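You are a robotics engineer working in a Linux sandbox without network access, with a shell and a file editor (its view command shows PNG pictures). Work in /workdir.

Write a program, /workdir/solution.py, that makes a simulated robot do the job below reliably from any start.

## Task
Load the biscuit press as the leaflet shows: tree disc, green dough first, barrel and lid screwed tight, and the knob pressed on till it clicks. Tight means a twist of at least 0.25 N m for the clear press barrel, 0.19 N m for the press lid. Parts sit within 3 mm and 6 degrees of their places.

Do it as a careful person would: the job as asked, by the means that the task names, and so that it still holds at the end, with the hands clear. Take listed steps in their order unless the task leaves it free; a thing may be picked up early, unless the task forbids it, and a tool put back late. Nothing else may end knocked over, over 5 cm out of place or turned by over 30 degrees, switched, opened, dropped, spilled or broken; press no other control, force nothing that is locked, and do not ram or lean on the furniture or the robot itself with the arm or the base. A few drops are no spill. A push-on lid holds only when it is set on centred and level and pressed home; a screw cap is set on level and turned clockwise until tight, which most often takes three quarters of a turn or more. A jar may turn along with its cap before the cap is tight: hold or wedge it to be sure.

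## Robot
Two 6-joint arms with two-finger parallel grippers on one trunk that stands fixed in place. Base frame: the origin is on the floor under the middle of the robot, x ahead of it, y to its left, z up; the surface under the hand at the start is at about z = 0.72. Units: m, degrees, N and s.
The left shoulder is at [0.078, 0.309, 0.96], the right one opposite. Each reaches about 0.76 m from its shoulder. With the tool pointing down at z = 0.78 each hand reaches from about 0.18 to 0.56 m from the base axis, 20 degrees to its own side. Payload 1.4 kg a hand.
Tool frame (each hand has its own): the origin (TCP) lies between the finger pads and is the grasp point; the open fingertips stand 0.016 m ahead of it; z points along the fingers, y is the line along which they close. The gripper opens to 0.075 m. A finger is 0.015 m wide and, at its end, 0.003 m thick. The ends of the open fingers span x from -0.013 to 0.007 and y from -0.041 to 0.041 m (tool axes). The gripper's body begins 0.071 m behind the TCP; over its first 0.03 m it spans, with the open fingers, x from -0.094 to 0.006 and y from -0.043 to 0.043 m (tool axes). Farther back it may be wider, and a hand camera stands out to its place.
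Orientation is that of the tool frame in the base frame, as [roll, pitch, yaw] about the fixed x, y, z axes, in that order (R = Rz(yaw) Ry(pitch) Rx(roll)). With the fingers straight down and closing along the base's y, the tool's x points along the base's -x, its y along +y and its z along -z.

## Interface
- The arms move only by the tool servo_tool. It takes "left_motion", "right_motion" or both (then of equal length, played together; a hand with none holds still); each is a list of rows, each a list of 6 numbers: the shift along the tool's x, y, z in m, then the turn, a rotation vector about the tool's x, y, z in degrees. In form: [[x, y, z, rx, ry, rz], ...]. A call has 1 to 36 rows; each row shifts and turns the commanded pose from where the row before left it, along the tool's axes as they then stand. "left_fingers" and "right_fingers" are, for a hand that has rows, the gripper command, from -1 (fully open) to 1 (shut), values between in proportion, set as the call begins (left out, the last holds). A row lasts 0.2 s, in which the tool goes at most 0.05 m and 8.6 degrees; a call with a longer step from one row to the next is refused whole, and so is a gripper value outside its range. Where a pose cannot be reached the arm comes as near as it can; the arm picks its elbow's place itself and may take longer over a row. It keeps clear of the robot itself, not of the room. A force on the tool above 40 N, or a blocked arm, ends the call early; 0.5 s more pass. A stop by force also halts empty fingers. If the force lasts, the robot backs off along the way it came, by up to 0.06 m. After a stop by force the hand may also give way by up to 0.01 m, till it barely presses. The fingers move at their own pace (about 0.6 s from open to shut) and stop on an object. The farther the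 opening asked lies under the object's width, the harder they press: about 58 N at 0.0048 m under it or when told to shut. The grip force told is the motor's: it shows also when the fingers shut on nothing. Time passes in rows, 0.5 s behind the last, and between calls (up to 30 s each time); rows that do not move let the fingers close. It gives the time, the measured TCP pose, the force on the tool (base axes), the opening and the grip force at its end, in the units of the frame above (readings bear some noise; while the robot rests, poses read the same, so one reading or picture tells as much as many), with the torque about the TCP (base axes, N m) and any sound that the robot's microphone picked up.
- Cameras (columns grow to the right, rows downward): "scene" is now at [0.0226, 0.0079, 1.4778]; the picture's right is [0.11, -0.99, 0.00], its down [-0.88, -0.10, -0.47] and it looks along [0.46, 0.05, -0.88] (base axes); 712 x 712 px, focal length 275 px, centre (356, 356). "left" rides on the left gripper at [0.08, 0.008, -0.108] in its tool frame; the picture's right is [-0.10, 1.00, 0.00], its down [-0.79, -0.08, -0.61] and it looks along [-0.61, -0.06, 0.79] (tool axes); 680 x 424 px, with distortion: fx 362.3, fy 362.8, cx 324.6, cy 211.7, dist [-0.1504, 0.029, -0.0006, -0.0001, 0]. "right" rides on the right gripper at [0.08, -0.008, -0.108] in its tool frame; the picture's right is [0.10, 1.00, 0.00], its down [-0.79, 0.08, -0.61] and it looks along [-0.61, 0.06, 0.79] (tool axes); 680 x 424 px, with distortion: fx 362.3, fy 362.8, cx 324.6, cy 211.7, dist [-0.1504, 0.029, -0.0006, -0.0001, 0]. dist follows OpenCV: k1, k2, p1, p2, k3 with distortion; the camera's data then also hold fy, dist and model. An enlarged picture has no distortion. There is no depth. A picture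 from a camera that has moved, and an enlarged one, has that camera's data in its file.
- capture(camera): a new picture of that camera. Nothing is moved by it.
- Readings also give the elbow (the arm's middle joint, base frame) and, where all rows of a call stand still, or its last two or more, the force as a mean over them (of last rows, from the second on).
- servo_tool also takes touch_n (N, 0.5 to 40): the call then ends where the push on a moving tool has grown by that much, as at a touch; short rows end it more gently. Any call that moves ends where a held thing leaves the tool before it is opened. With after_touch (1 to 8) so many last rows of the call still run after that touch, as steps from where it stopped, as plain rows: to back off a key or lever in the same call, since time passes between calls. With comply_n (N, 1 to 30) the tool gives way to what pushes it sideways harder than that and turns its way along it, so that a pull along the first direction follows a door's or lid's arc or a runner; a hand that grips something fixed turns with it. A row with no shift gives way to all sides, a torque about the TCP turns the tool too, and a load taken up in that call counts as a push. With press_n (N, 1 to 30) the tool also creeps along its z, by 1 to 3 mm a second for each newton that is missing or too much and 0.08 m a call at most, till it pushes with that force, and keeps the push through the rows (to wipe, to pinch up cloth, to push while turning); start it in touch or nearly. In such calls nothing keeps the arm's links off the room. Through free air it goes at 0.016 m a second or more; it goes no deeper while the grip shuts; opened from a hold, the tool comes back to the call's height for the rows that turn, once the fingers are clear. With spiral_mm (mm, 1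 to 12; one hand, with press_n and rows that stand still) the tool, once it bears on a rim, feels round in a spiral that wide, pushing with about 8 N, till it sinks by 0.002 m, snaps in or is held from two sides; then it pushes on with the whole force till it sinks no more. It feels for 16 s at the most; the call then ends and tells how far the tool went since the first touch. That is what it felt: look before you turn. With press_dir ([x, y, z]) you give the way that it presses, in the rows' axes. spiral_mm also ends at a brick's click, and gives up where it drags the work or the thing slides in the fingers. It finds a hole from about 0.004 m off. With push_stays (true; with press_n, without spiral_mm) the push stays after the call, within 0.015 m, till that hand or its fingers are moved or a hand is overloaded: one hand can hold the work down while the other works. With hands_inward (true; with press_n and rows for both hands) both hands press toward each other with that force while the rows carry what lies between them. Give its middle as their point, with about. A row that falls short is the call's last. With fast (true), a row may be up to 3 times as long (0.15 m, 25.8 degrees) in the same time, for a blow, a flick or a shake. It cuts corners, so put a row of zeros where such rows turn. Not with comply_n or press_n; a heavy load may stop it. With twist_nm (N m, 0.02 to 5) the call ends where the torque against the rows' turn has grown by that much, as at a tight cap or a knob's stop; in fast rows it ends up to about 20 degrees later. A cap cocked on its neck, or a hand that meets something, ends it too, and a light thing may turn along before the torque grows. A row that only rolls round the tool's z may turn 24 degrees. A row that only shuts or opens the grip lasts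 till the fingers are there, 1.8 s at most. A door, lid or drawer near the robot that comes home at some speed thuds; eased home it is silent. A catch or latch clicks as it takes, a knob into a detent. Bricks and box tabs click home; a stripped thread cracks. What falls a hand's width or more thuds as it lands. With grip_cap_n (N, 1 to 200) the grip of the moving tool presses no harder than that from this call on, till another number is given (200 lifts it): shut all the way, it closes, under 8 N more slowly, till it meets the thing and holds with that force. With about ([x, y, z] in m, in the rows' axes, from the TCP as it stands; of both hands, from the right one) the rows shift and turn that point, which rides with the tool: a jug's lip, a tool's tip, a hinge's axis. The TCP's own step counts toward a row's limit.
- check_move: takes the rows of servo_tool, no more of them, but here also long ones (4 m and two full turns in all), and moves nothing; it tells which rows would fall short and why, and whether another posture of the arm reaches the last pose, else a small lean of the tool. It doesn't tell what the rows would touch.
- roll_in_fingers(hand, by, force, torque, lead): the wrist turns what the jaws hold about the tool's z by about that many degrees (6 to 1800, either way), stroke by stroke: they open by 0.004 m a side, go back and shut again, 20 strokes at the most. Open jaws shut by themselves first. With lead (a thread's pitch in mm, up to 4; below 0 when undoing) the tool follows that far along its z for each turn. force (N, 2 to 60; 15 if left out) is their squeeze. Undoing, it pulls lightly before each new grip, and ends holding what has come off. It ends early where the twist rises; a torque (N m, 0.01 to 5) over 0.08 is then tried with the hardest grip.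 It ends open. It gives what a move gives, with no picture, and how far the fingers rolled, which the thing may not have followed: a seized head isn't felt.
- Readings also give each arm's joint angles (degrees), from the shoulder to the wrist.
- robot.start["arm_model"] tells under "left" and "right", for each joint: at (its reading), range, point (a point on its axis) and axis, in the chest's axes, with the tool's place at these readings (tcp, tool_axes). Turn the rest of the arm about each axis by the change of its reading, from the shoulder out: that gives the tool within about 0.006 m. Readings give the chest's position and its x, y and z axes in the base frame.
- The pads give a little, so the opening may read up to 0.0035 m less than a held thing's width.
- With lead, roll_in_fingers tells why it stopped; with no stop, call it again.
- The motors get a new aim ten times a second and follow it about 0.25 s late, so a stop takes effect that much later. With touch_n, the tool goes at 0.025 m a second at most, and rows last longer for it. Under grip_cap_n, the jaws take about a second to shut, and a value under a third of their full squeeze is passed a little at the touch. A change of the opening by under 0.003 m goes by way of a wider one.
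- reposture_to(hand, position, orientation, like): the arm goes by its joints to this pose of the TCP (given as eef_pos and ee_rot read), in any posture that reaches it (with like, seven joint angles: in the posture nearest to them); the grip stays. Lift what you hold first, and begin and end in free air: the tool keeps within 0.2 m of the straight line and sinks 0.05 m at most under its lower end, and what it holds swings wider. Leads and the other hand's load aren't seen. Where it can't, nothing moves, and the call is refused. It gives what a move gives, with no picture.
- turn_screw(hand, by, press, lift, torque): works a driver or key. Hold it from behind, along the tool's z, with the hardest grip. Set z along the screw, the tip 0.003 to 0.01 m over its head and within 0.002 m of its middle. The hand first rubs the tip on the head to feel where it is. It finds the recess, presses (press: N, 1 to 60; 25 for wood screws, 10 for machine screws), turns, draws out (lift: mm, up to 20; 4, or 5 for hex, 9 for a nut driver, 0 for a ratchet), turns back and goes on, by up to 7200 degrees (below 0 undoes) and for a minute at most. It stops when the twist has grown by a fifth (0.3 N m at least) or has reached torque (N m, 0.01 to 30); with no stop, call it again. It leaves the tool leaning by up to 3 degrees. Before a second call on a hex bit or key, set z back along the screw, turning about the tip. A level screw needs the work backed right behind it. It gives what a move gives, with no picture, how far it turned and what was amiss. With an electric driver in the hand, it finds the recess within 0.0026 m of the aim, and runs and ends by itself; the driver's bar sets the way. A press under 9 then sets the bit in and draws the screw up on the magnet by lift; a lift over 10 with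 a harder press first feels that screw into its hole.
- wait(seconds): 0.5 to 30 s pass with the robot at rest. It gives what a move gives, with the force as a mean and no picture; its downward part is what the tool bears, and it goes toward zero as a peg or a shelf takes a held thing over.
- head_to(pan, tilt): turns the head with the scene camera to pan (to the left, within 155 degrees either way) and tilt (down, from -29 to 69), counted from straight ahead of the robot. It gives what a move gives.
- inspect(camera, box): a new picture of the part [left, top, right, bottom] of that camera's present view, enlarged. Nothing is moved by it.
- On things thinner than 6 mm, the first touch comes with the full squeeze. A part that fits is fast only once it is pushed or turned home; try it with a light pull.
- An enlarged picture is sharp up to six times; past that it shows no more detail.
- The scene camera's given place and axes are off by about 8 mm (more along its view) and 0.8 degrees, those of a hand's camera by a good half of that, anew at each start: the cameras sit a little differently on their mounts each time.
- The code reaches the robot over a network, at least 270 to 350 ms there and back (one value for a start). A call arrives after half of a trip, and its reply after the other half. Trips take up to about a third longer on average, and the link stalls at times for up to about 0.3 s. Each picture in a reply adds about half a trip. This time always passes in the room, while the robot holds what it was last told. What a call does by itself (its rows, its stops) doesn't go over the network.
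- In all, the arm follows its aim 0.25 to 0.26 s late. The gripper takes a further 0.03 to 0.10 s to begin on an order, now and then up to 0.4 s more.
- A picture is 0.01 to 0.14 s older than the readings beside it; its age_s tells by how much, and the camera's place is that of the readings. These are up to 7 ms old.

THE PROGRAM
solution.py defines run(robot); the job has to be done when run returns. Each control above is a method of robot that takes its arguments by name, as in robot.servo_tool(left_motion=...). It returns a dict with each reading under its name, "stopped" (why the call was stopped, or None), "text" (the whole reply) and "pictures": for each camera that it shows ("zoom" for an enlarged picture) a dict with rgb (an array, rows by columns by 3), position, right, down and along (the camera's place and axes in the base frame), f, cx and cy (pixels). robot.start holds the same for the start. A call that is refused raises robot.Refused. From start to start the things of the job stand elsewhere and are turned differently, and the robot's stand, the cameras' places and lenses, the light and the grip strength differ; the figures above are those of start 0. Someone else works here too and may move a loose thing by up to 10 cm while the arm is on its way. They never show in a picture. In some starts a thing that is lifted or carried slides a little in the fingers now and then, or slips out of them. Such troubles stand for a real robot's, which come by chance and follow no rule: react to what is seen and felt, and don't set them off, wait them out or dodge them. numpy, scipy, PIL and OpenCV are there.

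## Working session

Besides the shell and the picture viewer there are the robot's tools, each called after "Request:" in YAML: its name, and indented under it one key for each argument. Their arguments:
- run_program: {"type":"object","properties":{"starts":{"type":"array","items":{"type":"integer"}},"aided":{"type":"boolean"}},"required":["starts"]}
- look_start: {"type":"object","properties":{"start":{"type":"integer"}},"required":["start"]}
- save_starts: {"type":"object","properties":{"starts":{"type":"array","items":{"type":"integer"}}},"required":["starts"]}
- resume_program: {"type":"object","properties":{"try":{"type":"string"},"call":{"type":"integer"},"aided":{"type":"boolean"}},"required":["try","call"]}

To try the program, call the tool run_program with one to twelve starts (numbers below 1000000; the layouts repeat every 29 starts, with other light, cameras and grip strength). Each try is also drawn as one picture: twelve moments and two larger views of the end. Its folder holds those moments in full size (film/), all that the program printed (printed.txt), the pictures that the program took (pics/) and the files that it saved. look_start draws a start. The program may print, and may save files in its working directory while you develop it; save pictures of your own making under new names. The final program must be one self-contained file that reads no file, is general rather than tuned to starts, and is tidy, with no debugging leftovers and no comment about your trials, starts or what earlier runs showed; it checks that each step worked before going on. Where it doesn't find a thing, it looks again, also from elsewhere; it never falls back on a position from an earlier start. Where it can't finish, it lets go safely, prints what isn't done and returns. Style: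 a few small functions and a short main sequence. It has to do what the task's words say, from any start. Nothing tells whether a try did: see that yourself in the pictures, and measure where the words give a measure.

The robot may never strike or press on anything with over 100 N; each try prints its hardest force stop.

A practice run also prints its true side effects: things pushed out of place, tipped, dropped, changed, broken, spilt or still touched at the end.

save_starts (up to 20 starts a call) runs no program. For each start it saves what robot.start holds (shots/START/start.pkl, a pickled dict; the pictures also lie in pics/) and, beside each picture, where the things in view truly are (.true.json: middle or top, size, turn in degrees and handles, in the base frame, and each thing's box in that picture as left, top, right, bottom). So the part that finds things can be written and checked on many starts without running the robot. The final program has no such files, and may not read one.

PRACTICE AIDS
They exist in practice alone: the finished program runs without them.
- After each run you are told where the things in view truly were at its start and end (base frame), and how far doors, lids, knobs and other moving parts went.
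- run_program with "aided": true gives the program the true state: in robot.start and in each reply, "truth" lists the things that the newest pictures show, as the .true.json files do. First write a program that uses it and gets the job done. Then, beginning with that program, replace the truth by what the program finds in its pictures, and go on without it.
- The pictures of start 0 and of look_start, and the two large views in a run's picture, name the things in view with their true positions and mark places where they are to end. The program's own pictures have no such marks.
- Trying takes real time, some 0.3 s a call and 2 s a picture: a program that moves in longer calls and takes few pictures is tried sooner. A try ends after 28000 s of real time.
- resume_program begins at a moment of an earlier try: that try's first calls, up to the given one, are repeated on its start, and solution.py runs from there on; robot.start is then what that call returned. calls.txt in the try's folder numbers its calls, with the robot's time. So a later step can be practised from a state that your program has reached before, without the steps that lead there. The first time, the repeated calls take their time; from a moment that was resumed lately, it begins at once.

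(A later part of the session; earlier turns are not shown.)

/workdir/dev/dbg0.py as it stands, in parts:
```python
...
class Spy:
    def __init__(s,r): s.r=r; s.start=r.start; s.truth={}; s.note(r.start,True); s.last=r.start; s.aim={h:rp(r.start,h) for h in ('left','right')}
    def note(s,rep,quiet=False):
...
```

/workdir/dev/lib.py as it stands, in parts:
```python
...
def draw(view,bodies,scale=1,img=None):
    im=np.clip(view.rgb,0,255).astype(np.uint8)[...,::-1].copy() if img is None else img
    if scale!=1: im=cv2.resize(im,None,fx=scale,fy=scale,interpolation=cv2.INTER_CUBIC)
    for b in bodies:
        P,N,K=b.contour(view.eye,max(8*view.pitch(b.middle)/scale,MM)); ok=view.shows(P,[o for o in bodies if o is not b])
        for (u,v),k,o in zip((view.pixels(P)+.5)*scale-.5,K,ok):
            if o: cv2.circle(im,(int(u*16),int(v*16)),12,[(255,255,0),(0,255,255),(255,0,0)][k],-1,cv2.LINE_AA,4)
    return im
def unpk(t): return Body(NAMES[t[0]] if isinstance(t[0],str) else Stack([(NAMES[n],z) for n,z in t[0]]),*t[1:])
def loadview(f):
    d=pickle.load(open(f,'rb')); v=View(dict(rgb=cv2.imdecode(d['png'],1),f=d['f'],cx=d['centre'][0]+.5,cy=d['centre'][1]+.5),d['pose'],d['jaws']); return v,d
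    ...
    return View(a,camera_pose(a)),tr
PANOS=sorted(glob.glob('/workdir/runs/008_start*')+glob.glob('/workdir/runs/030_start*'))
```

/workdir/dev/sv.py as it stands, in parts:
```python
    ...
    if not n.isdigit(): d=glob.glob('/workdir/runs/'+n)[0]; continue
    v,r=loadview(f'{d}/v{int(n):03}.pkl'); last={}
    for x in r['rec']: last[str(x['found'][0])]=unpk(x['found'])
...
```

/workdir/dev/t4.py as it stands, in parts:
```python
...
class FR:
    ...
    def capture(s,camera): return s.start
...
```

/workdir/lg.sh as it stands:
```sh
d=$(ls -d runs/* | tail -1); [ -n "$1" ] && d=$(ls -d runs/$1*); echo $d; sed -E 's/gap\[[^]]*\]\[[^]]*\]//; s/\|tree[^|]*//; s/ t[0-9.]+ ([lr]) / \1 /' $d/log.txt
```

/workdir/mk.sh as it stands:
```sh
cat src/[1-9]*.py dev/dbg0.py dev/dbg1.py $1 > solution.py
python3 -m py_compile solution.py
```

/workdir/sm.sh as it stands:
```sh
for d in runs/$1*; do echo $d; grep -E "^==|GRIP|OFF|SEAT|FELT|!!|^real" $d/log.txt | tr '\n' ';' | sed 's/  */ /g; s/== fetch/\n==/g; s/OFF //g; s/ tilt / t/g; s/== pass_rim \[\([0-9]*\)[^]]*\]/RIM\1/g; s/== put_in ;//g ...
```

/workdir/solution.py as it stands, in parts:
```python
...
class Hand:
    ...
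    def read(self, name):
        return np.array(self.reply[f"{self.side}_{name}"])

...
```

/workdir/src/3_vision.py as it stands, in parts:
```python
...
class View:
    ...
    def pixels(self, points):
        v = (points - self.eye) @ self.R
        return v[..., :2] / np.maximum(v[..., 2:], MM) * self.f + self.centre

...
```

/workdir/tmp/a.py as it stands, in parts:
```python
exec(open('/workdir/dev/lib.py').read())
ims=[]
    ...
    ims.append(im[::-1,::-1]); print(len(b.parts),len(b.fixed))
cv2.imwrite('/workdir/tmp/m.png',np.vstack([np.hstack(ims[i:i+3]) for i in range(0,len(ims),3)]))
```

Request:
run_program:
  starts: [0,2,4,15]
  aided: true

```text
start 0: the program crashed; ended at 10 s after 9 calls; force stops 0; side effects: none; picture: runs/031_start0/film.png
truly, at the start (base frame, m): biscuit press foot middle [0.324, -0.14, 0.733], turned 167.0 degrees; tree disc middle [0.372, 0.242, 0.741], turned -126.0 degrees; green dough roll middle [0.544, 0.133, 0.742], turned -103.0 degrees; cream dough roll middle [0.529, 0.413, 0.737], turned -5.0 degrees; press plunger middle [0.479, -0.059, 0.767], turned 107.0 degrees; clear press barrel middle [0.653, 0.164, 0.769], turned -2.0 degrees; press lid middle [0.633, -0.205, 0.728], turned -23.0 degrees; plunger knob middle [0.693, 0.071, 0.733], turned 35.0 degrees; heart disc middle [0.419, 0.307, 0.741], turned -126.0 degrees; disc holder middle [0.372, 0.242, 0.73], turned -36.0 degrees; star disc middle [0.325, 0.177, 0.741], turned -126.0 degrees; dough board middle [0.556, 0.231, 0.724], turned 3.0 degrees
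truly, at the end (base frame, m): biscuit press foot middle [0.324, -0.14, 0.733], turned 167.0 degrees; tree disc middle [0.372, 0.242, 0.741], turned -126.0 degrees; green dough roll middle [0.544, 0.133, 0.742], turned -103.0 degrees; cream dough roll middle [0.529, 0.413, 0.737], turned -5.0 degrees; press plunger middle [0.479, -0.059, 0.767], turned 107.0 degrees; clear press barrel middle [0.653, 0.164, 0.769], turned -2.0 degrees; press lid middle [0.633, -0.205, 0.728], turned -23.0 degrees; plunger knob middle [0.693, 0.071, 0.733], turned 35.0 degrees; heart disc middle [0.419, 0.307, 0.741], turned -126.0 degrees; disc holder middle [0.372, 0.242, 0.73], turned -36.0 degrees; star disc middle [0.325, 0.177, 0.741], turned -126.0 degrees; dough board middle [0.556, 0.231, 0.724], turned 3.0 degrees
Traceback (most recent call last):
  File "solution.py", line 1125, in persist
    bench.survey(shape)
    ~~~~~~~~~~~~^^^^^^^
  File "solution.py", line 849, in survey
    for view in self.views():
                ~~~~~~~~~~^^
  File "solution.py", line 811, in views
    yield panorama(self.robot, pan)
          ~~~~~~~~^^^^^^^^^^^^^^^^^
  File "solution.py", line 752, in panorama
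    lens = robot.head_to(pan=pan, tilt=60)["pictures"]["scene"]
           ~~~~~~~~~~~~~~~~~~~~~~~~~~~~~~~~~~~~~~~~~~~^^^^^^^^^
KeyError: 'scene'

During handling of the above exception, another exception occurred:

Traceback (most recent call last):
  File "solution.py", line 1236, in run
    import time; SPY=Spy(robot); t0=time.time(); _run(SPY); log('real',round(time.time()-t0),'cpu',round(time.process_time()))
                                                 ~~~~^^^^^
  File "solution.py", line 1137, in run
    while steps and persist(bench, *steps[0]):
                    ~~~~~~~^^^^^^^^^^^^^^^^^^
  File "solution.py", line 1128, in persist
    except (Trouble, bench.robot.Refused) as trouble:
TypeError: catching classes that do not inherit from BaseException is not allowed

start 2: the program crashed; ended at 12 s after 9 calls; force stops 0; side effects: none; picture: runs/031_start2/film.png
truly, at the start (base frame, m): biscuit press foot middle [0.473, 0.039, 0.733], turned 33.0 degrees; tree disc middle [0.508, 0.219, 0.741], turned -89.0 degrees; green dough roll middle [0.385, 0.173, 0.737], turned 141.0 degrees; cream dough roll middle [0.703, -0.068, 0.737], turned 10.0 degrees; press plunger middle [0.57, -0.088, 0.767], turned -177.0 degrees; clear press barrel middle [0.702, 0.193, 0.769], turned 52.0 degrees; press lid middle [0.531, -0.163, 0.728], turned 143.0 degrees; plunger knob middle [0.625, -0.189, 0.733], turned -12.0 degrees; star disc middle [0.51, 0.139, 0.741], turned -89.0 degrees; disc holder middle [0.508, 0.219, 0.73], turned 1.0 degrees; heart disc middle [0.506, 0.299, 0.741], turned -89.0 degrees; dough board middle [0.61, 0.21, 0.724], turned 0.0 degrees
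truly, at the end (base frame, m): biscuit press foot middle [0.473, 0.039, 0.733], turned 33.0 degrees; tree disc middle [0.508, 0.219, 0.741], turned -89.0 degrees; green dough roll middle [0.385, 0.173, 0.737], turned 141.0 degrees; cream dough roll middle [0.703, -0.068, 0.737], turned 10.0 degrees; press plunger middle [0.57, -0.088, 0.767], turned -177.0 degrees; clear press barrel middle [0.702, 0.193, 0.769], turned 52.0 degrees; press lid middle [0.531, -0.163, 0.728], turned 143.0 degrees; plunger knob middle [0.625, -0.189, 0.733], turned -12.0 degrees; heart disc middle [0.506, 0.299, 0.741], turned -89.0 degrees; disc holder middle [0.508, 0.219, 0.73], turned 1.0 degrees
Traceback (most recent call last):
  File "solution.py", line 1125, in persist
    bench.survey(shape)
    ~~~~~~~~~~~~^^^^^^^
  File "solution.py", line 849, in survey
    for view in self.views():
                ~~~~~~~~~~^^
  File "solution.py", line 811, in views
    yield panorama(self.robot, pan)
          ~~~~~~~~^^^^^^^^^^^^^^^^^
  File "solution.py", line 752, in panorama
    lens = robot.head_to(pan=pan, tilt=60)["pictures"]["scene"]
           ~~~~~~~~~~~~~~~~~~~~~~~~~~~~~~~~~~~~~~~~~~~^^^^^^^^^
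KeyError: 'scene'

During handling of the above exception, another exception occurred:

Traceback (most recent call last):
  File "solution.py", line 1236, in run
    import time; SPY=Spy(robot); t0=time.time(); _run(SPY); log('real',round(time.time()-t0),'cpu',round(time.process_time()))
                                                 ~~~~^^^^^
  File "solution.py", line 1137, in run
    while steps and persist(bench, *steps[0]):
                    ~~~~~~~^^^^^^^^^^^^^^^^^^
  File "solution.py", line 1128, in persist
    except (Trouble, bench.robot.Refused) as trouble:
TypeError: catching classes that do not inherit from BaseException is not allowed

start 4: the program crashed; ended at 9 s after 9 calls; force stops 0; side effects: none; picture: runs/031_start4/film.png
truly, at the start (base frame, m): biscuit press foot middle [0.48, -0.143, 0.733], turned -148.0 degrees; tree disc middle [0.66, 0.073, 0.741], turned -135.0 degrees; green dough roll middle [0.594, -0.075, 0.737], turned 109.0 degrees; cream dough roll middle [0.519, 0.049, 0.737], turned 55.0 degrees; press plunger middle [0.499, -0.264, 0.767], turned 116.0 degrees; clear press barrel middle [0.405, -0.027, 0.769], turned -84.0 degrees; press lid middle [0.463, -0.432, 0.728], turned 17.0 degrees; plunger knob middle [0.308, -0.101, 0.733], turned -43.0 degrees
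truly, at the end (base frame, m): biscuit press foot middle [0.48, -0.143, 0.733], turned -148.0 degrees; tree disc middle [0.66, 0.073, 0.741], turned -135.0 degrees; green dough roll middle [0.594, -0.075, 0.737], turned 109.0 degrees; cream dough roll middle [0.519, 0.049, 0.737], turned 55.0 degrees; press plunger middle [0.499, -0.264, 0.767], turned 116.0 degrees; clear press barrel middle [0.405, -0.027, 0.769], turned -84.0 degrees; press lid middle [0.463, -0.432, 0.728], turned 17.0 degrees; plunger knob middle [0.308, -0.101, 0.733], turned -43.0 degrees
Traceback (most recent call last):
  File "solution.py", line 1125, in persist
    bench.survey(shape)
    ~~~~~~~~~~~~^^^^^^^
  File "solution.py", line 849, in survey
    for view in self.views():
                ~~~~~~~~~~^^
  File "solution.py", line 811, in views
    yield panorama(self.robot, pan)
          ~~~~~~~~^^^^^^^^^^^^^^^^^
  File "solution.py", line 752, in panorama
    lens = robot.head_to(pan=pan, tilt=60)["pictures"]["scene"]
           ~~~~~~~~~~~~~~~~~~~~~~~~~~~~~~~~~~~~~~~~~~~^^^^^^^^^
KeyError: 'scene'

During handling of the above exception, another exception occurred:

Traceback (most recent call last):
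  File "solution.py", line 1236, in run
    import time; SPY=Spy(robot); t0=time.time(); _run(SPY); log('real',round(time.time()-t0),'cpu',round(time.process_time()))
                                                 ~~~~^^^^^
  File "solution.py", line 1137, in run
    while steps and persist(bench, *steps[0]):
                    ~~~~~~~^^^^^^^^^^^^^^^^^^
  File "solution.py", line 1128, in persist
    except (Trouble, bench.robot.Refused) as trouble:
TypeError: catching classes that do not inherit from BaseException is not allowed

start 15: the program crashed; ended at 12 s after 9 calls; force stops 0; side effects: none; picture: runs/031_start15/film.png
truly, at the start (base frame, m): biscuit press foot middle [0.48, 0.144, 0.733], turned -148.0 degrees; tree disc middle [0.278, 0.161, 0.741], turned -61.0 degrees; green dough roll middle [0.412, 0.215, 0.737], turned -75.0 degrees; cream dough roll middle [0.213, 0.34, 0.737], turned 154.0 degrees; press plunger middle [0.607, -0.042, 0.767], turned -93.0 degrees; clear press barrel middle [0.426, 0.071, 0.769], turned 51.0 degrees; press lid middle [0.53, 0.265, 0.728], turned -113.0 degrees; plunger knob middle [0.598, 0.184, 0.733], turned -36.0 degrees; star disc middle [0.317, 0.091, 0.741], turned -61.0 degrees; heart disc middle [0.24, 0.231, 0.741], turned -61.0 degrees; disc holder middle [0.278, 0.161, 0.73], turned 29.0 degrees; dough board middle [0.354, 0.368, 0.724], turned 45.0 degrees; leaflet middle [0.623, 0.506, 0.853], turned -47.0 degrees
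truly, at the end (base frame, m): biscuit press foot middle [0.48, 0.144, 0.733], turned -148.0 degrees; tree disc middle [0.278, 0.161, 0.741], turned -61.0 degrees; green dough roll middle [0.412, 0.215, 0.737], turned -75.0 degrees; cream dough roll middle [0.213, 0.34, 0.737], turned 154.0 degrees; press plunger middle [0.607, -0.042, 0.767], turned -93.0 degrees; clear press barrel middle [0.426, 0.071, 0.769], turned 51.0 degrees; press lid middle [0.53, 0.265, 0.728], turned -113.0 degrees; plunger knob middle [0.598, 0.184, 0.733], turned -36.0 degrees; dough board middle [0.354, 0.368, 0.724], turned 45.0 degrees; heart disc middle [0.24, 0.231, 0.741], turned -61.0 degrees; leaflet middle [0.623, 0.506, 0.853], turned -47.0 degrees; disc holder middle [0.278, 0.161, 0.73], turned 29.0 degrees
Traceback (most recent call last):
  File "solution.py", line 1125, in persist
    bench.survey(shape)
    ~~~~~~~~~~~~^^^^^^^
  File "solution.py", line 849, in survey
    for view in self.views():
                ~~~~~~~~~~^^
  File "solution.py", line 811, in views
    yield panorama(self.robot, pan)
          ~~~~~~~~^^^^^^^^^^^^^^^^^
  File "solution.py", line 752, in panorama
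    lens = robot.head_to(pan=pan, tilt=60)["pictures"]["scene"]
           ~~~~~~~~~~~~~~~~~~~~~~~~~~~~~~~~~~~~~~~~~~~^^^^^^^^^
KeyError: 'scene'

During handling of the above exception, another exception occurred:

Traceback (most recent call last):
  File "solution.py", line 1236, in run
    import time; SPY=Spy(robot); t0=time.time(); _run(SPY); log('real',round(time.time()-t0),'cpu',round(time.process_time()))
                                                 ~~~~^^^^^
  File "solution.py", line 1137, in run
    while steps and persist(bench, *steps[0]):
                    ~~~~~~~^^^^^^^^^^^^^^^^^^
  File "solution.py", line 1128, in persist
    except (Trouble, bench.robot.Refused) as trouble:
TypeError: catching classes that do not inherit from BaseException is not allowed
```

```bash
cd /workdir; python3 - <<'E'
p='src/6_bench.py'; s=open(p).read()
s=s.replace('''    lens = robot.head_to(pan=pan, tilt=60)["pictures"]["scene"]
''','''    robot.head_to(pan=pan, tilt=60)
    lens = robot.start["pictures"]["scene"]
''')
open(p,'w').write(s)
p='dev/dbg0.py'; s=open(p).read()
s=s.replace("s.r=r; s.start=r.start;","s.r=r; s.Refused=r.Refused; s.start=r.start; 'scene' in r.start['pictures'] or r.start['pictures'].update(r.capture(camera='scene')['pictures']);")
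open(p,'w').write(s)
E
sh mk.sh; python3 -m pyflakes solution.py 2>&1 | head
```

```text
python3.13: No module named pyflakes
```

Request:
run_program:
  starts: [0]
  aided: true

```text
start 0: the program ran to its end; ended at 1103 s after 656 calls; force stops 0; side effects: none; picture: runs/032_start0/film.png
truly, at the start (base frame, m): biscuit press foot middle [0.324, -0.14, 0.733], turned 167.0 degrees; tree disc middle [0.372, 0.242, 0.741], turned -126.0 degrees; green dough roll middle [0.544, 0.133, 0.742], turned -103.0 degrees; cream dough roll middle [0.529, 0.413, 0.737], turned -5.0 degrees; press plunger middle [0.479, -0.059, 0.767], turned 107.0 degrees; clear press barrel middle [0.653, 0.164, 0.769], turned -2.0 degrees; press lid middle [0.633, -0.205, 0.728], turned -23.0 degrees; plunger knob middle [0.693, 0.071, 0.733], turned 35.0 degrees; heart disc middle [0.419, 0.307, 0.741], turned -126.0 degrees; disc holder middle [0.372, 0.242, 0.73], turned -36.0 degrees; star disc middle [0.325, 0.177, 0.741], turned -126.0 degrees; dough board middle [0.556, 0.231, 0.724], turned 3.0 degrees
truly, at the end (base frame, m): biscuit press foot middle [0.292, -0.009, 0.733], turned -56.0 degrees; tree disc middle [0.292, -0.009, 0.735], turned -75.0 degrees; green dough roll middle [0.29, -0.009, 0.754], turned -134.0 degrees; cream dough roll middle [0.291, -0.011, 0.788], turned -80.0 degrees; press plunger middle [0.292, -0.009, 0.852], turned 131.0 degrees; clear press barrel middle [0.292, -0.009, 0.786], turned -113.0 degrees; press lid middle [0.292, -0.009, 0.838], turned 30.0 degrees; plunger knob middle [0.693, 0.071, 0.733], turned 35.0 degrees; heart disc middle [0.419, 0.307, 0.741], turned -126.0 degrees; disc holder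 middle [0.372, 0.243, 0.73], turned -36.0 degrees; star disc middle [0.325, 0.178, 0.741], turned -126.0 degrees; dough board middle [0.556, 0.231, 0.724], turned 3.0 degrees
set_out press foot: the press foot is not seen where it should be
load green dough roll: the green dough roll is not where it was
tighten press lid: the press is not where it was
tighten press lid: the press is not seen where it should be
tighten press lid: the press is not seen where it should be
tighten press lid: the press is not seen where it should be
tighten press lid: the press is not seen where it should be
tighten press lid: the press is not seen where it should be
tighten press lid: the press is not seen where it should be
tighten press lid: the press is not seen where it should be
tighten press lid: the press is not seen where it should be
tighten press lid: the press is not seen where it should be
not done: tighten press lid, load plunger knob
```

```bash
cd /workdir; sh sm.sh 032
```

```text
runs/032_start0
 GRIP l 15 s59; GRIP r 15 s59;
== foot; GRIP l 15 s59;!! set_out foot: the foot is not seen where it should be; GRIP l 15 s59; GRIP r 15 s59;
== foot; GRIP l 15 s59;== set_down ; GRIP l 15 s57;
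== tree disc; GRIP l 15 s57; [-1.6 2. 42.] t0.4; [-0.6 -0.1 36.4] t0.2; SEAT [0.3 -0.8 14.3] t0.3 0.97; GRIP l 0 s-inf; GRIP l 40 s54; GRIP r 30 s-inf;
== barrel; GRIP l 40 s54;== set_down ; GRIP l 15 s59;
== barrel; GRIP l 15 s59; [-1.4 -1.8 42.7] t0.9;RIM26; [-0.8 0.3 29.4] t0.4; [0.1 -0.2 20.1] t0.7; SEAT [0.1 -0.2 20.2] t0.7 0.76;== tighten ; SEAT [-0.3 0.2 19.5] t0.2 0.64; SEAT [-0.3 0.3 18.] t0.4 0.62; SEAT [-0.3 0.3 16.5] t0.3 0.61; SEAT [-0.3 0.3 15.1] t0.3 0.6; SEAT [-0.3 0.3 14.8] t0.4 0.61; FELT [5 9 6 8 4 5 10 10 9 8 8 4 11 6 6 12 3 -1 51 29 21 17 13 22 46 46]; SEAT [0.1 0.4 14.8] t0.6 0.58; GRIP l 20 s58;
== green;!! load green: the green is not where it was; GRIP l 25 s57;
== green; GRIP l 25 s57; [2.3 -2. 131.6] t3.6;RIM115; [-1.3 -0.8 117.9] t0.4; [-1.9 1.5 106.5] t3.4; SEAT [-0. 0. 16.5] t0.0 0.0; GRIP l 15 s59;
== cream; GRIP l 15 s59; [-0.4 1.9 131.3] t2.8;RIM115; [1.1 -0.8 115.9] t1.9; [-2.2 0.9 107.9] t2.7; SEAT [-0.4 -1.6 51.4] t0.0 0.0; GRIP r 15 s59;
== plunger; GRIP r 15 s59; [-3.6 0.2 128.5] t0.5;RIM115; [-0.7 1. 118.5] t0.3; [0.4 -0.1 117.6] t0.2; [0.5 0.5 102.] t0.5; SEAT [1.4 1.3 82.8] t0.5 0.77; GRIP r 30 s55;
== lid; GRIP r 30 s54; [-7.4 -1.3 194.3] t0.2;RIM167; [0.7 2.2 172.7] t0.7; [-0.2 0.7 172.6] t0.1; [5.6 16.5 172.8] t5.5; [1.1 -1.9 169.] t0.7; [-0.2 -1.3 170.5] t0.3; [-3.4 -2.4 153.5] t1.3;RIM153; [0.1 -0.8 156.3] t0.1; [-1.9 -2.9 138.2] t1.0;RIM115; [-0. -0.2 118.7] t0.1; [1.7 1.7 118.] t0.7; [-0.1 -0.6 120.2] t0.4; [-0. -0.4 120.3] t0.3; [0.9 0.8 117.4] t1.1; [0.3 0.2 121.] t1.2; [0.5 0.4 121.3] t1.2; [0.2 -0. 115.] t6.2; [-1.5 -2.3 119.6] t6.6; [-0.3 -1.1 118.8] t0.1; [3.7 3.5 117.7] t1.4; [2. 0.6 120.9] t0.6; [0.9 -0.5 120.7] t0.1; [3.8 3.6 117.7] t1.5; [2.8 3. 122.9] t1.2; [-0. 0.4 118.2] t0.1; [2.8 4.2 117.6] t1.0; [2.9 4. 123.4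] t0.9; [-1.2 -0.8 119.1] t0.0; [2.8 4.1 117.9] t1.9; [2.8 4.1 123.] t1.2; [-0.1 -0.4 120.] t0.0; [-1.3 -2.4 111.8] t0.4; SEAT [-1.4 -2.6 112.] t0.4 0.99;== tighten ;!! tighten lid: the is not where it was;== tighten ;!! tighten lid: the is not seen where it should be;== tighten ;!! tighten lid: the is not seen where it should be;== tighten ;!! tighten lid: the is not seen where it should be;== tighten ;!! tighten lid: the is not seen where it should be;== tighten ;!! tighten lid: the is not seen where it should be;== tighten ;!! tighten lid: the is not seen where it should be;== tighten ;!! tighten lid: the is not seen where it should be;== tighten ;!! tighten lid: the is not seen where it should be;== tighten ;!! tighten lid: the is not seen where it should be;!! not done: tighten lid, load plunger knob;real 1338 cpu 199;
```

```bash
cd /workdir; L=runs/032_start0/log.txt; grep -E "survey|drift|!!" $L | cut -c1-150 | head -40; grep -B8 -m1 "!! set_out" $L | cut -c1-170;  grep -B6 -m2 "!! tighten" $L | cut -c1-170; grep -B5 "!! load green" $L | cut -c1-170
```

```text
   survey@11 foot75 tree89 barrel60 green92 cream93 plunger95 lid97 knob91 star100 heart100
   drift [0. 0. 0.] -> [-1.5 -7.2 0.3] offs [0. 0. 0. 2. 0. -0.]
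!! set_out press foot: the press foot is not seen where it should be
   survey@22 foot76 tree89 barrel61 green90 cream95 plunger96 lid97 knob91 star100 heart100
   drift [-1.5 -7.2 0.3] -> [0.4 -5.8 0.8] offs [0. 0. 0. 2.1 -0.1 0.]
   survey@47 tree89 barrel59 green91 cream93 plunger94 lid97 knob91 star100 heart100 foot74
   drift [0.4 -5.8 0.8] -> [-1.4 -2.4 -1.4] offs [0. 0. 0. 1.1 0.8 2.7]
   drift [-1.4 -2.4 -1.4] -> [-1.4 -5. 0.7] offs [0. 0. 0. 1.7 1. 3.6]
   survey@99 barrel63 green92 cream95 plunger94 lid97 knob91 star96 heart100 foot71
   drift [-1.4 -5. 0.7] -> [2.2 1.4 -0.8] offs [0. 0. 0. 1.7 1.3 5.1]
   survey@145 green72 cream90 plunger95 lid97 knob90 star100 heart100 foot70 barrel65
   drift [2.2 1.4 -0.8] -> [-3.6 -6.2 -0.6] offs [0. 0. 0. 1.7 1.2 5.]
   drift [-3.6 -6.2 -0.6] -> [10.8 -8.5 0.3] offs [0. 0. 0. 1.7 1.2 5.]
   survey@176 green0 cream89 plunger93 lid97 knob93 star100 heart100 foot55
   drift [0. 0. 0.] -> [7.4 1.1 1.5] offs [0. -0. -0. -0.3 0.8 0.]
   survey@304 green67 cream89 plunger93 lid97 knob91 star100 heart100 foot59
   drift [10.8 -8.5 0.3] -> [-2.8 7.8 5.9] offs [0. 0. 0. 1.7 1.2 5.]
!! load green dough roll: the green dough roll is not where it was
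   survey@312 green92 cream90 plunger92 lid97 knob91 star100 heart100 foot60
   drift [5.9 -2.6 2.3] -> [-5.3 -2.3 5.1] offs [0. 0. 0. 1.7 1.2 5.]
   drift [-5.3 -2.3 5.1] -> [2. -7.3 -1.5] offs [0. 0. 0. 1.7 1.2 5.3]
   survey@344 cream90 plunger93 lid97 knob91 star100 heart100 foot58
   drift [2. -7.3 -1.5] -> [-8.2 -1.8 -0.7] offs [0. 0. 0. 2.2 1.1 5.3]
   drift [-8.2 -1.8 -0.7] -> [-1.6 -5.9 -1.8] offs [0. 0. 0. 2. 1.1 5.3]
   survey@374 plunger92 lid97 knob91 star100 heart100 foot59
   drift [7.4 1.1 1.5] -> [11.7 -3. -1.9] offs [0. -0. -0. -0.3 0.7 0.7]
   drift [11.7 -3. -1.9] -> [4.7 -2.1 -2.9] offs [0. -0. -0. -0.2 0.7 0.8]
   survey@407 lid97 knob93 star100 heart100 foot59
   drift [4.7 -2.1 -2.9] -> [11.2 -5.1 1.] offs [0. -0. -0. -0.2 0.7 1.7]
   drift [11.2 -5.1 1.] -> [5.4 -1.4 -2.9] offs [0. -0. -0. -0. 0.9 1.9]
   survey@533 knob90 star100 heart100 foot57
   drift [5.4 -1.4 -2.9] -> [22.4 -10.4 9.8] offs [0. -0. -0. -0.5 7.4 10.2]
!! tighten press lid: the press is not where it was
   survey@545 knob90 star100 heart100 foot58
!! tighten press lid: the press is not seen where it should be
   survey@558 knob93 star100 heart100 foot58
!! tighten press lid: the press is not seen where it should be
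   survey@571 knob93 star100 heart100 foot56
!! tighten press lid: the press is not seen where it should be
   survey@584 knob91 star100 heart100 foot59
== fetch press foot
#13 t24.9 l [299.9 -95.6 876.3] F[-2 3 0] T[0.05, -0.01, -0.01] w75.0 g0 {'left_fingers': -1.0} 
   see@14 foot [323. -154.9 723.1] a[-2. -1.1] m0.84 d [5.6 -19.4 3.1]
   drift [0. 0. 0.] -> [-1.5 -7.2 0.3] offs [0. 0. 0. 2. 0. -0.]
   GRIP l 15 s59
#16 t28.9 l [318.6 -143.4 786.8] F[-3 5 0] T[0.02, -0.02, 0.05] w75.0 g0 |foot [324, -122, 733] y165.0 t0
#17 inspect |foot [326, -78, 733] y154.0 t0
   see@17 foot [320.1 -133.9 706.8] a[8.7 -6.7] m0.18 d [4.2 8.8 -13.4]
!! set_out press foot: the press foot is not seen where it should be
== tighten 
#535 t793.4 r [350.4 -77.8 927.4] F[0 0 1] T[0.02, -0.01, -0.02] w74.8 g0 
#537 t795.8 r [293.1 -4.1 918.] F[1 1 1] T[-0.03, 0.0, -0.01] w74.8 g0 
   see@538 foot [294.2 -8.7 720.] a[0.3 0.5] m0.54 d [0.9 -1.1 3.]
   see@538 press [277.6 3.6 725.2] a[6.6 9.2] m0.47 d [-16.6 12.3 5.2]
   drift [5.4 -1.4 -2.9] -> [22.4 -10.4 9.8] offs [0. -0. -0. -0.5 7.4 10.2]
!! tighten press lid: the press is not where it was
--
   survey@545 knob90 star100 heart100 foot58
== tighten 
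#547 t825.2 r [345. -68.1 926.6] F[0 -1 0] T[-0.02, 0.03, 0.01] w74.8 g0 
#549 t827.7 r [284.1 6.8 920.1] F[0 0 1] T[-0.02, 0.02, -0.01] w74.8 g0 
   see@550 foot [287.7 0.4 718.3] a[-11.6 6.7] m0.19 d [-11.4 11.2 -3.1]
   see@550 press [307.5 -17.8 711.5] a[-3.5 1.] m0.13 d [19.8 -18.2 -6.8]
!! tighten press lid: the press is not seen where it should be
   GRIP l 20 s58
== fetch green dough roll
#306 t442.8 l [550.8 125.4 812.7] F[-3 1 0] T[-0.04, -0.01, -0.01] w67.1 g0 {'left_fingers': -0.7866666666666668} 
   see@307 green dough roll [539.7 139.8 725.9] a[20.8 0.1] m0.78 d [-13.6 16.3 5.6]
   drift [10.8 -8.5 0.3] -> [-2.8 7.8 5.9] offs [0. 0. 0. 1.7 1.2 5.]
!! load green dough roll: the green dough roll is not where it was
```

```bash
cd /workdir; L=runs/032_start0/log.txt; awk '/== fetch press lid/{f=1} f' $L | sed 's/ T\[[^]]*\]//; s/|tree[^|]*//; s/|green[^|]*//; s/|cream[^|]*//; s/ w5[0-9.]* g5[0-9]//' | cut -c1-170 | sed -n 12,95p
```

```text
#419 t621.5 r [280.2 -191.2 951.2] F[2 0 1] |lid [281, -188, 938] y28.0 t0
   see@420 lid [283.2 -188.4 930.4] a[-0.1 -0.4] m0.89 d [-0.1 -0.2 -0.1]
   see@420 foot [291.9 -7.9 718.5] a[0.4 -0.5] m0.74 d [-5.4 4.7 -2.5]
   see@420 press [292. -7.4 718.] a[0.4 -0.3] m0.69 d [0.1 0.5 -0.5]
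   drift [11.2 -5.1 1.] -> [5.4 -1.4 -2.9] offs [0. -0. -0. -0. 0.9 1.9]
#422 t626.3 r [285.2 -12.8 931.1] F[-2 -1 -1] |lid [286, -8, 918] y30.0 t0
   see@423 lid [288.3 -10. 910.4] a[-0.2 0.1] m0.94 d [-0.1 -0.1 0.1]
   see@423 press [295.9 -8.9 716.] a[-0.1 -0.] m0.58 d [4.3 -0.1 -1.]
   OFF [-7.4 -1.3 194.3] tilt 0.2
== pass_rim [167. 1.8 6.]
#425 t632.7 r [295. -7.4 910.4] F[-2 -1 3] |plunger [294, -8, 852] y129.0 t3 |lid [295, -1, 898] y30.0 t2
#426 t633.7 r [294.8 -7.8 910.5] F[-1 0 3] |plunger [294, -9, 852] y129.0 t3 |lid [295, -2, 898] y30.0 t1
#427 t634.8 r [295.4 -8.7 910.3] F[-2 -1 4] |lid [295, -3, 898] y30.0 t1
#428 t635.8 r [295. -9.1 910.2] F[-1 0 4] 
#429 t636.9 r [293.5 -8.9 909.8] F[0 0 6] |plunger [294, -10, 852] y129.0 t2
#430 t637.9 r [294.4 -9.5 909.9] F[0 1 6] |lid [295, -4, 898] y30.0 t1
#431 t639.0 r [292.8 -10.5 909.5] F[-1 0 5] |plunger [294, -11, 852] y129.0 t2 |lid [294, -5, 897] y30.0 t1
#432 t640.1 r [293.2 -10.7 909.6] F[-1 0 6] |plunger [294, -10, 852] y129.0 t2
   see@433 lid [296.4 -7.8 888.9] a[0.1 -0.1] m0.92 d [-0. 0. -0.]
   see@433 press [295.5 -11.6 716.2] a[-0.5 0.1] m0.54 d [-0.4 -2.6 0.2]
   OFF [0.7 2.2 172.7] tilt 0.7
#434 t645.3 r [293.3 -11.2 909.8] F[-1 1 4] |lid [294, -5, 897] y30.0 t0
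#435 t646.4 r [292.3 -11.9 909.3] F[-1 0 4] |plunger [293, -11, 852] y129.0 t2 |lid [293, -7, 897] y30.0 t0
   see@436 lid [295.4 -9.1 888.6] a[-0.4 0.1] m0.91 d [-0. -0. -0.]
   see@436 press [295.3 -11.4 715.9] a[-0.5 0.1] m0.54 d [-0.2 0.2 -0.2]
   OFF [-0.2 0.7 172.6] tilt 0.1
#438 t652.7 r [300.5 -4.1 909.9] F[0 -1 8] |plunger [297, -6, 853] y129.0 t8 |lid [301, 3, 898] y30.0 t3
   see@439 lid [304.4 -0.5 889.4] a[1.9 -2.] m0.94 d [0. 0. -0.]
   see@439 press [291.4 -1.8 716.2] a[5. 2.5] m0.50 d [-3.9 9.6 0.3]
   OFF [5.6 16.5 172.8] tilt 5.5
#441 t658.7 r [294. -13.8 906.6] F[0 0 -1] |plunger [291, -10, 852] y130.0 t0 |lid [294, -9, 893] y30.0 t1
#442 inspect |lid [294, -9, 894] y30.0 t1
   see@442 lid [297.3 -11.3 885.9] a[-0.9 -0.4] m0.91 d [-0.1 -0.1 0.1]
   see@442 press [296.3 -10.1 716.9] a[-0.3 -0.] m0.56 d [4.9 -8.3 0.7]
   OFF [1.1 -1.9 169.] tilt 0.7
#443 t664.0 r [293.1 -13.8 908.4] F[-1 0 -2] |plunger [291, -11, 852] y130.0 t0 |lid [293, -9, 895] y30.0 t1
#444 t665.1 r [292.3 -12.9 908.4] F[0 -1 -1] |lid [293, -8, 895] y30.0 t0
   see@445 lid [295.4 -10.2 887.6] a[-0.6 0.1] m0.91 d [0. 0.1 -0.]
   see@445 press [295.1 -9.6 717.1] a[-0.2 0.2] m0.56 d [-1.2 0.5 0.3]
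   OFF [-0.2 -1.3 170.5] tilt 0.3
#447 t672.1 r [289.7 -14.8 891.8] F[-1 0 0] |plunger [291, -10, 852] y130.0 t1 |lid [290, -10, 879] y30.0 t1
   see@448 lid [292.5 -12.2 870.9] a[-1.1 1.2] m0.87 d [0.1 0.1 -0.1]
   see@448 press [295.6 -10.6 717.4] a[-0.3 0.1] m0.55 d [0.5 -1. 0.2]
   OFF [-3.4 -2.4 153.5] tilt 1.3
== pass_rim [153. 1. 8.]
#449 t678.0 r [291. -15.9 891.4] F[2 1 -1] |plunger [291, -10, 852] y130.0 t0 |lid [291, -10, 878] y30.0 t1
#450 t679.3 r [291.8 -13.6 894.3] F[0 -1 -1] |plunger [291, -10, 852] y130.0 t1 |lid [292, -9, 881] y30.0 t1
#451 t680.4 r [292.8 -13.3 894.9] F[0 0 -1] |plunger [292, -9, 852] y130.0 t1 |lid [293, -8, 881] y30.0 t0
#452 inspect |lid [293, -8, 882] y30.0 t0
   see@452 lid [296.1 -10.4 874.1] a[-0.3 -0.] m0.89 d [0. 0. -0.]
   see@452 press [296.2 -10.1 717.7] a[-0.2 -0.1] m0.55 d [0.6 0.5 0.4]
   OFF [0.1 -0.8 156.3] tilt 0.1
#454 t687.4 r [290.4 -15.2 876.4] F[0 0 1] |plunger [291, -10, 852] y130.0 t0 |lid [291, -10, 864] y30.0 t1
   see@455 lid [293.3 -12.7 855.6] a[-1.1 0.6] m0.89 d [-0.1 -0.2 0.1]
   see@455 press [295.1 -10.6 717.4] a[-0.3 0.1] m0.55 d [-1.1 -0.5 -0.3]
   OFF [-1.9 -2.9 138.2] tilt 1.0
== pass_rim [115. 1.5 4.]
#457 t694.1 r [290.8 -15.2 853.6] F[0 0 0] |lid [291, -10, 841] y30.0 t1
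#458 t695.3 r [291.3 -14.1 854.1] F[1 2 0] |lid [292, -9, 840] y30.0 t1
#459 t696.4 r [291.6 -12.4 857.7] F[1 1 0] |plunger [292, -8, 852] y130.0 t2 |lid [293, -8, 844] y30.0 t0
   see@460 lid [294.8 -9.6 837.] a[-0.1 -0.2] m0.87 d [0. -0. 0.]
   see@460 press [295. -9.7 718.4] a[-0.2 -0.1] m0.63 d [-0.1 0.9 1.]
   OFF [-0. -0.2 118.7] tilt 0.1
#462 t699.7 r [293. -11.2 856.1] F[-2 -3 7] |plunger [294, -6, 853] y130.0 t5 |lid [294, -6, 844] y30.0 t1
   see@463 lid [296.3 -8.2 835.5] a[0.2 -0.4] m0.85 d [0. 0. -0.]
   see@463 press [294.5 -10.6 717.4] a[-0.3 0.] m0.61 d [-0.4 -0.9 -1.]
   OFF [1.7 1.7 118.] tilt 0.7
#465 t702.7 r [291.3 -12.5 859.5] F[0 1 -2] |plunger [292, -9, 852] y130.0 t1 |lid [293, -8, 846] y30.0 t0
   see@466 lid [294.4 -9.7 838.8] a[-0.5 0.2] m0.89 d [-0.1 -0. 0.]
   see@466 press [294.6 -9.6 718.6] a[-0.2 -0.1] m0.61 d [0.1 1. 1.2]
   OFF [-0.1 -0.6 120.2] tilt 0.4
   see@467 lid [294.4 -9.7 838.8] a[-0.5 0.1] m0.89 d [0. 0. -0.]
   see@467 press [294.5 -9.7 718.5] a[-0.2 -0.] m0.63 d [-0.1 -0.1 -0.1]
   OFF [-0. -0.4 120.3] tilt 0.3
#469 t707.5 r [292.1 -11.3 855.4] F[-2 -3 7] |plunger [294, -7, 853] y130.0 t4 |lid [294, -7, 843] y30.0 t1
   see@470 lid [295.2 -8.7 834.9] a[-1.4 0.5] m0.90 d [-0.3 -0.5 0.1]
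   see@470 press [294.3 -10.3 717.4] a[-0.4 0.] m0.63 d [-0.2 -0.6 -1.]
   OFF [0.9 0.8 117.4] tilt 1.1
#472 t710.5 r [292.1 -11.7 859.8] F[0 0 -2] |plunger [293, -8, 853] y130.0 t3 |lid [293, -7, 846] y30.0 t1
   see@473 lid [295.3 -9. 839.3] a[-1.3 0.5] m0.89 d [-0. 0. -0.]
   see@473 press [295.1 -9.6 718.3] a[-0.2 -0.1] m0.60 d [0.8 0.7 0.8]
   OFF [0.3 0.2 121.] tilt 1.2
#474 inspect |plunger [293, -7, 853] y130.0 t3 |lid [294, -7, 847] y30.0 t1
   see@474 lid [295.3 -9. 839.3] a[-1.3 0.5] m0.94 d [0. 0. -0.]
```

```bash
cd /workdir; cat > dev/sv2.py <<'E'
exec(open('/workdir/dev/lib.py').read())
d=glob.glob('/workdir/runs/'+sys.argv[1])[0]; ims=[]
for n in sys.argv[2:]:
    if not n.isdigit(): d=glob.glob('/workdir/runs/'+n)[0]; continue
    v,r=loadview(f'{d}/v{int(n):03}.pkl'); last={}
    for x in r['rec']: last[str(x['found'][0])]=unpk(x['found'])
    B=list(last.values())[-2:]
    im=draw(v,B,2); u=int(np.clip(v.pixels(B[-1].middle)[0]*2,400,im.shape[1]-400)); im=im[:,u-400:u+400].copy()
    cv2.putText(im,n,(5,20),0,.7,(0,0,255),2); ims.append(im)
cv2.imwrite('/workdir/tmp/m.png',np.hstack(ims))
E
python3 dev/sv2.py 032_start0 460 433
```

```text
(no output)
```

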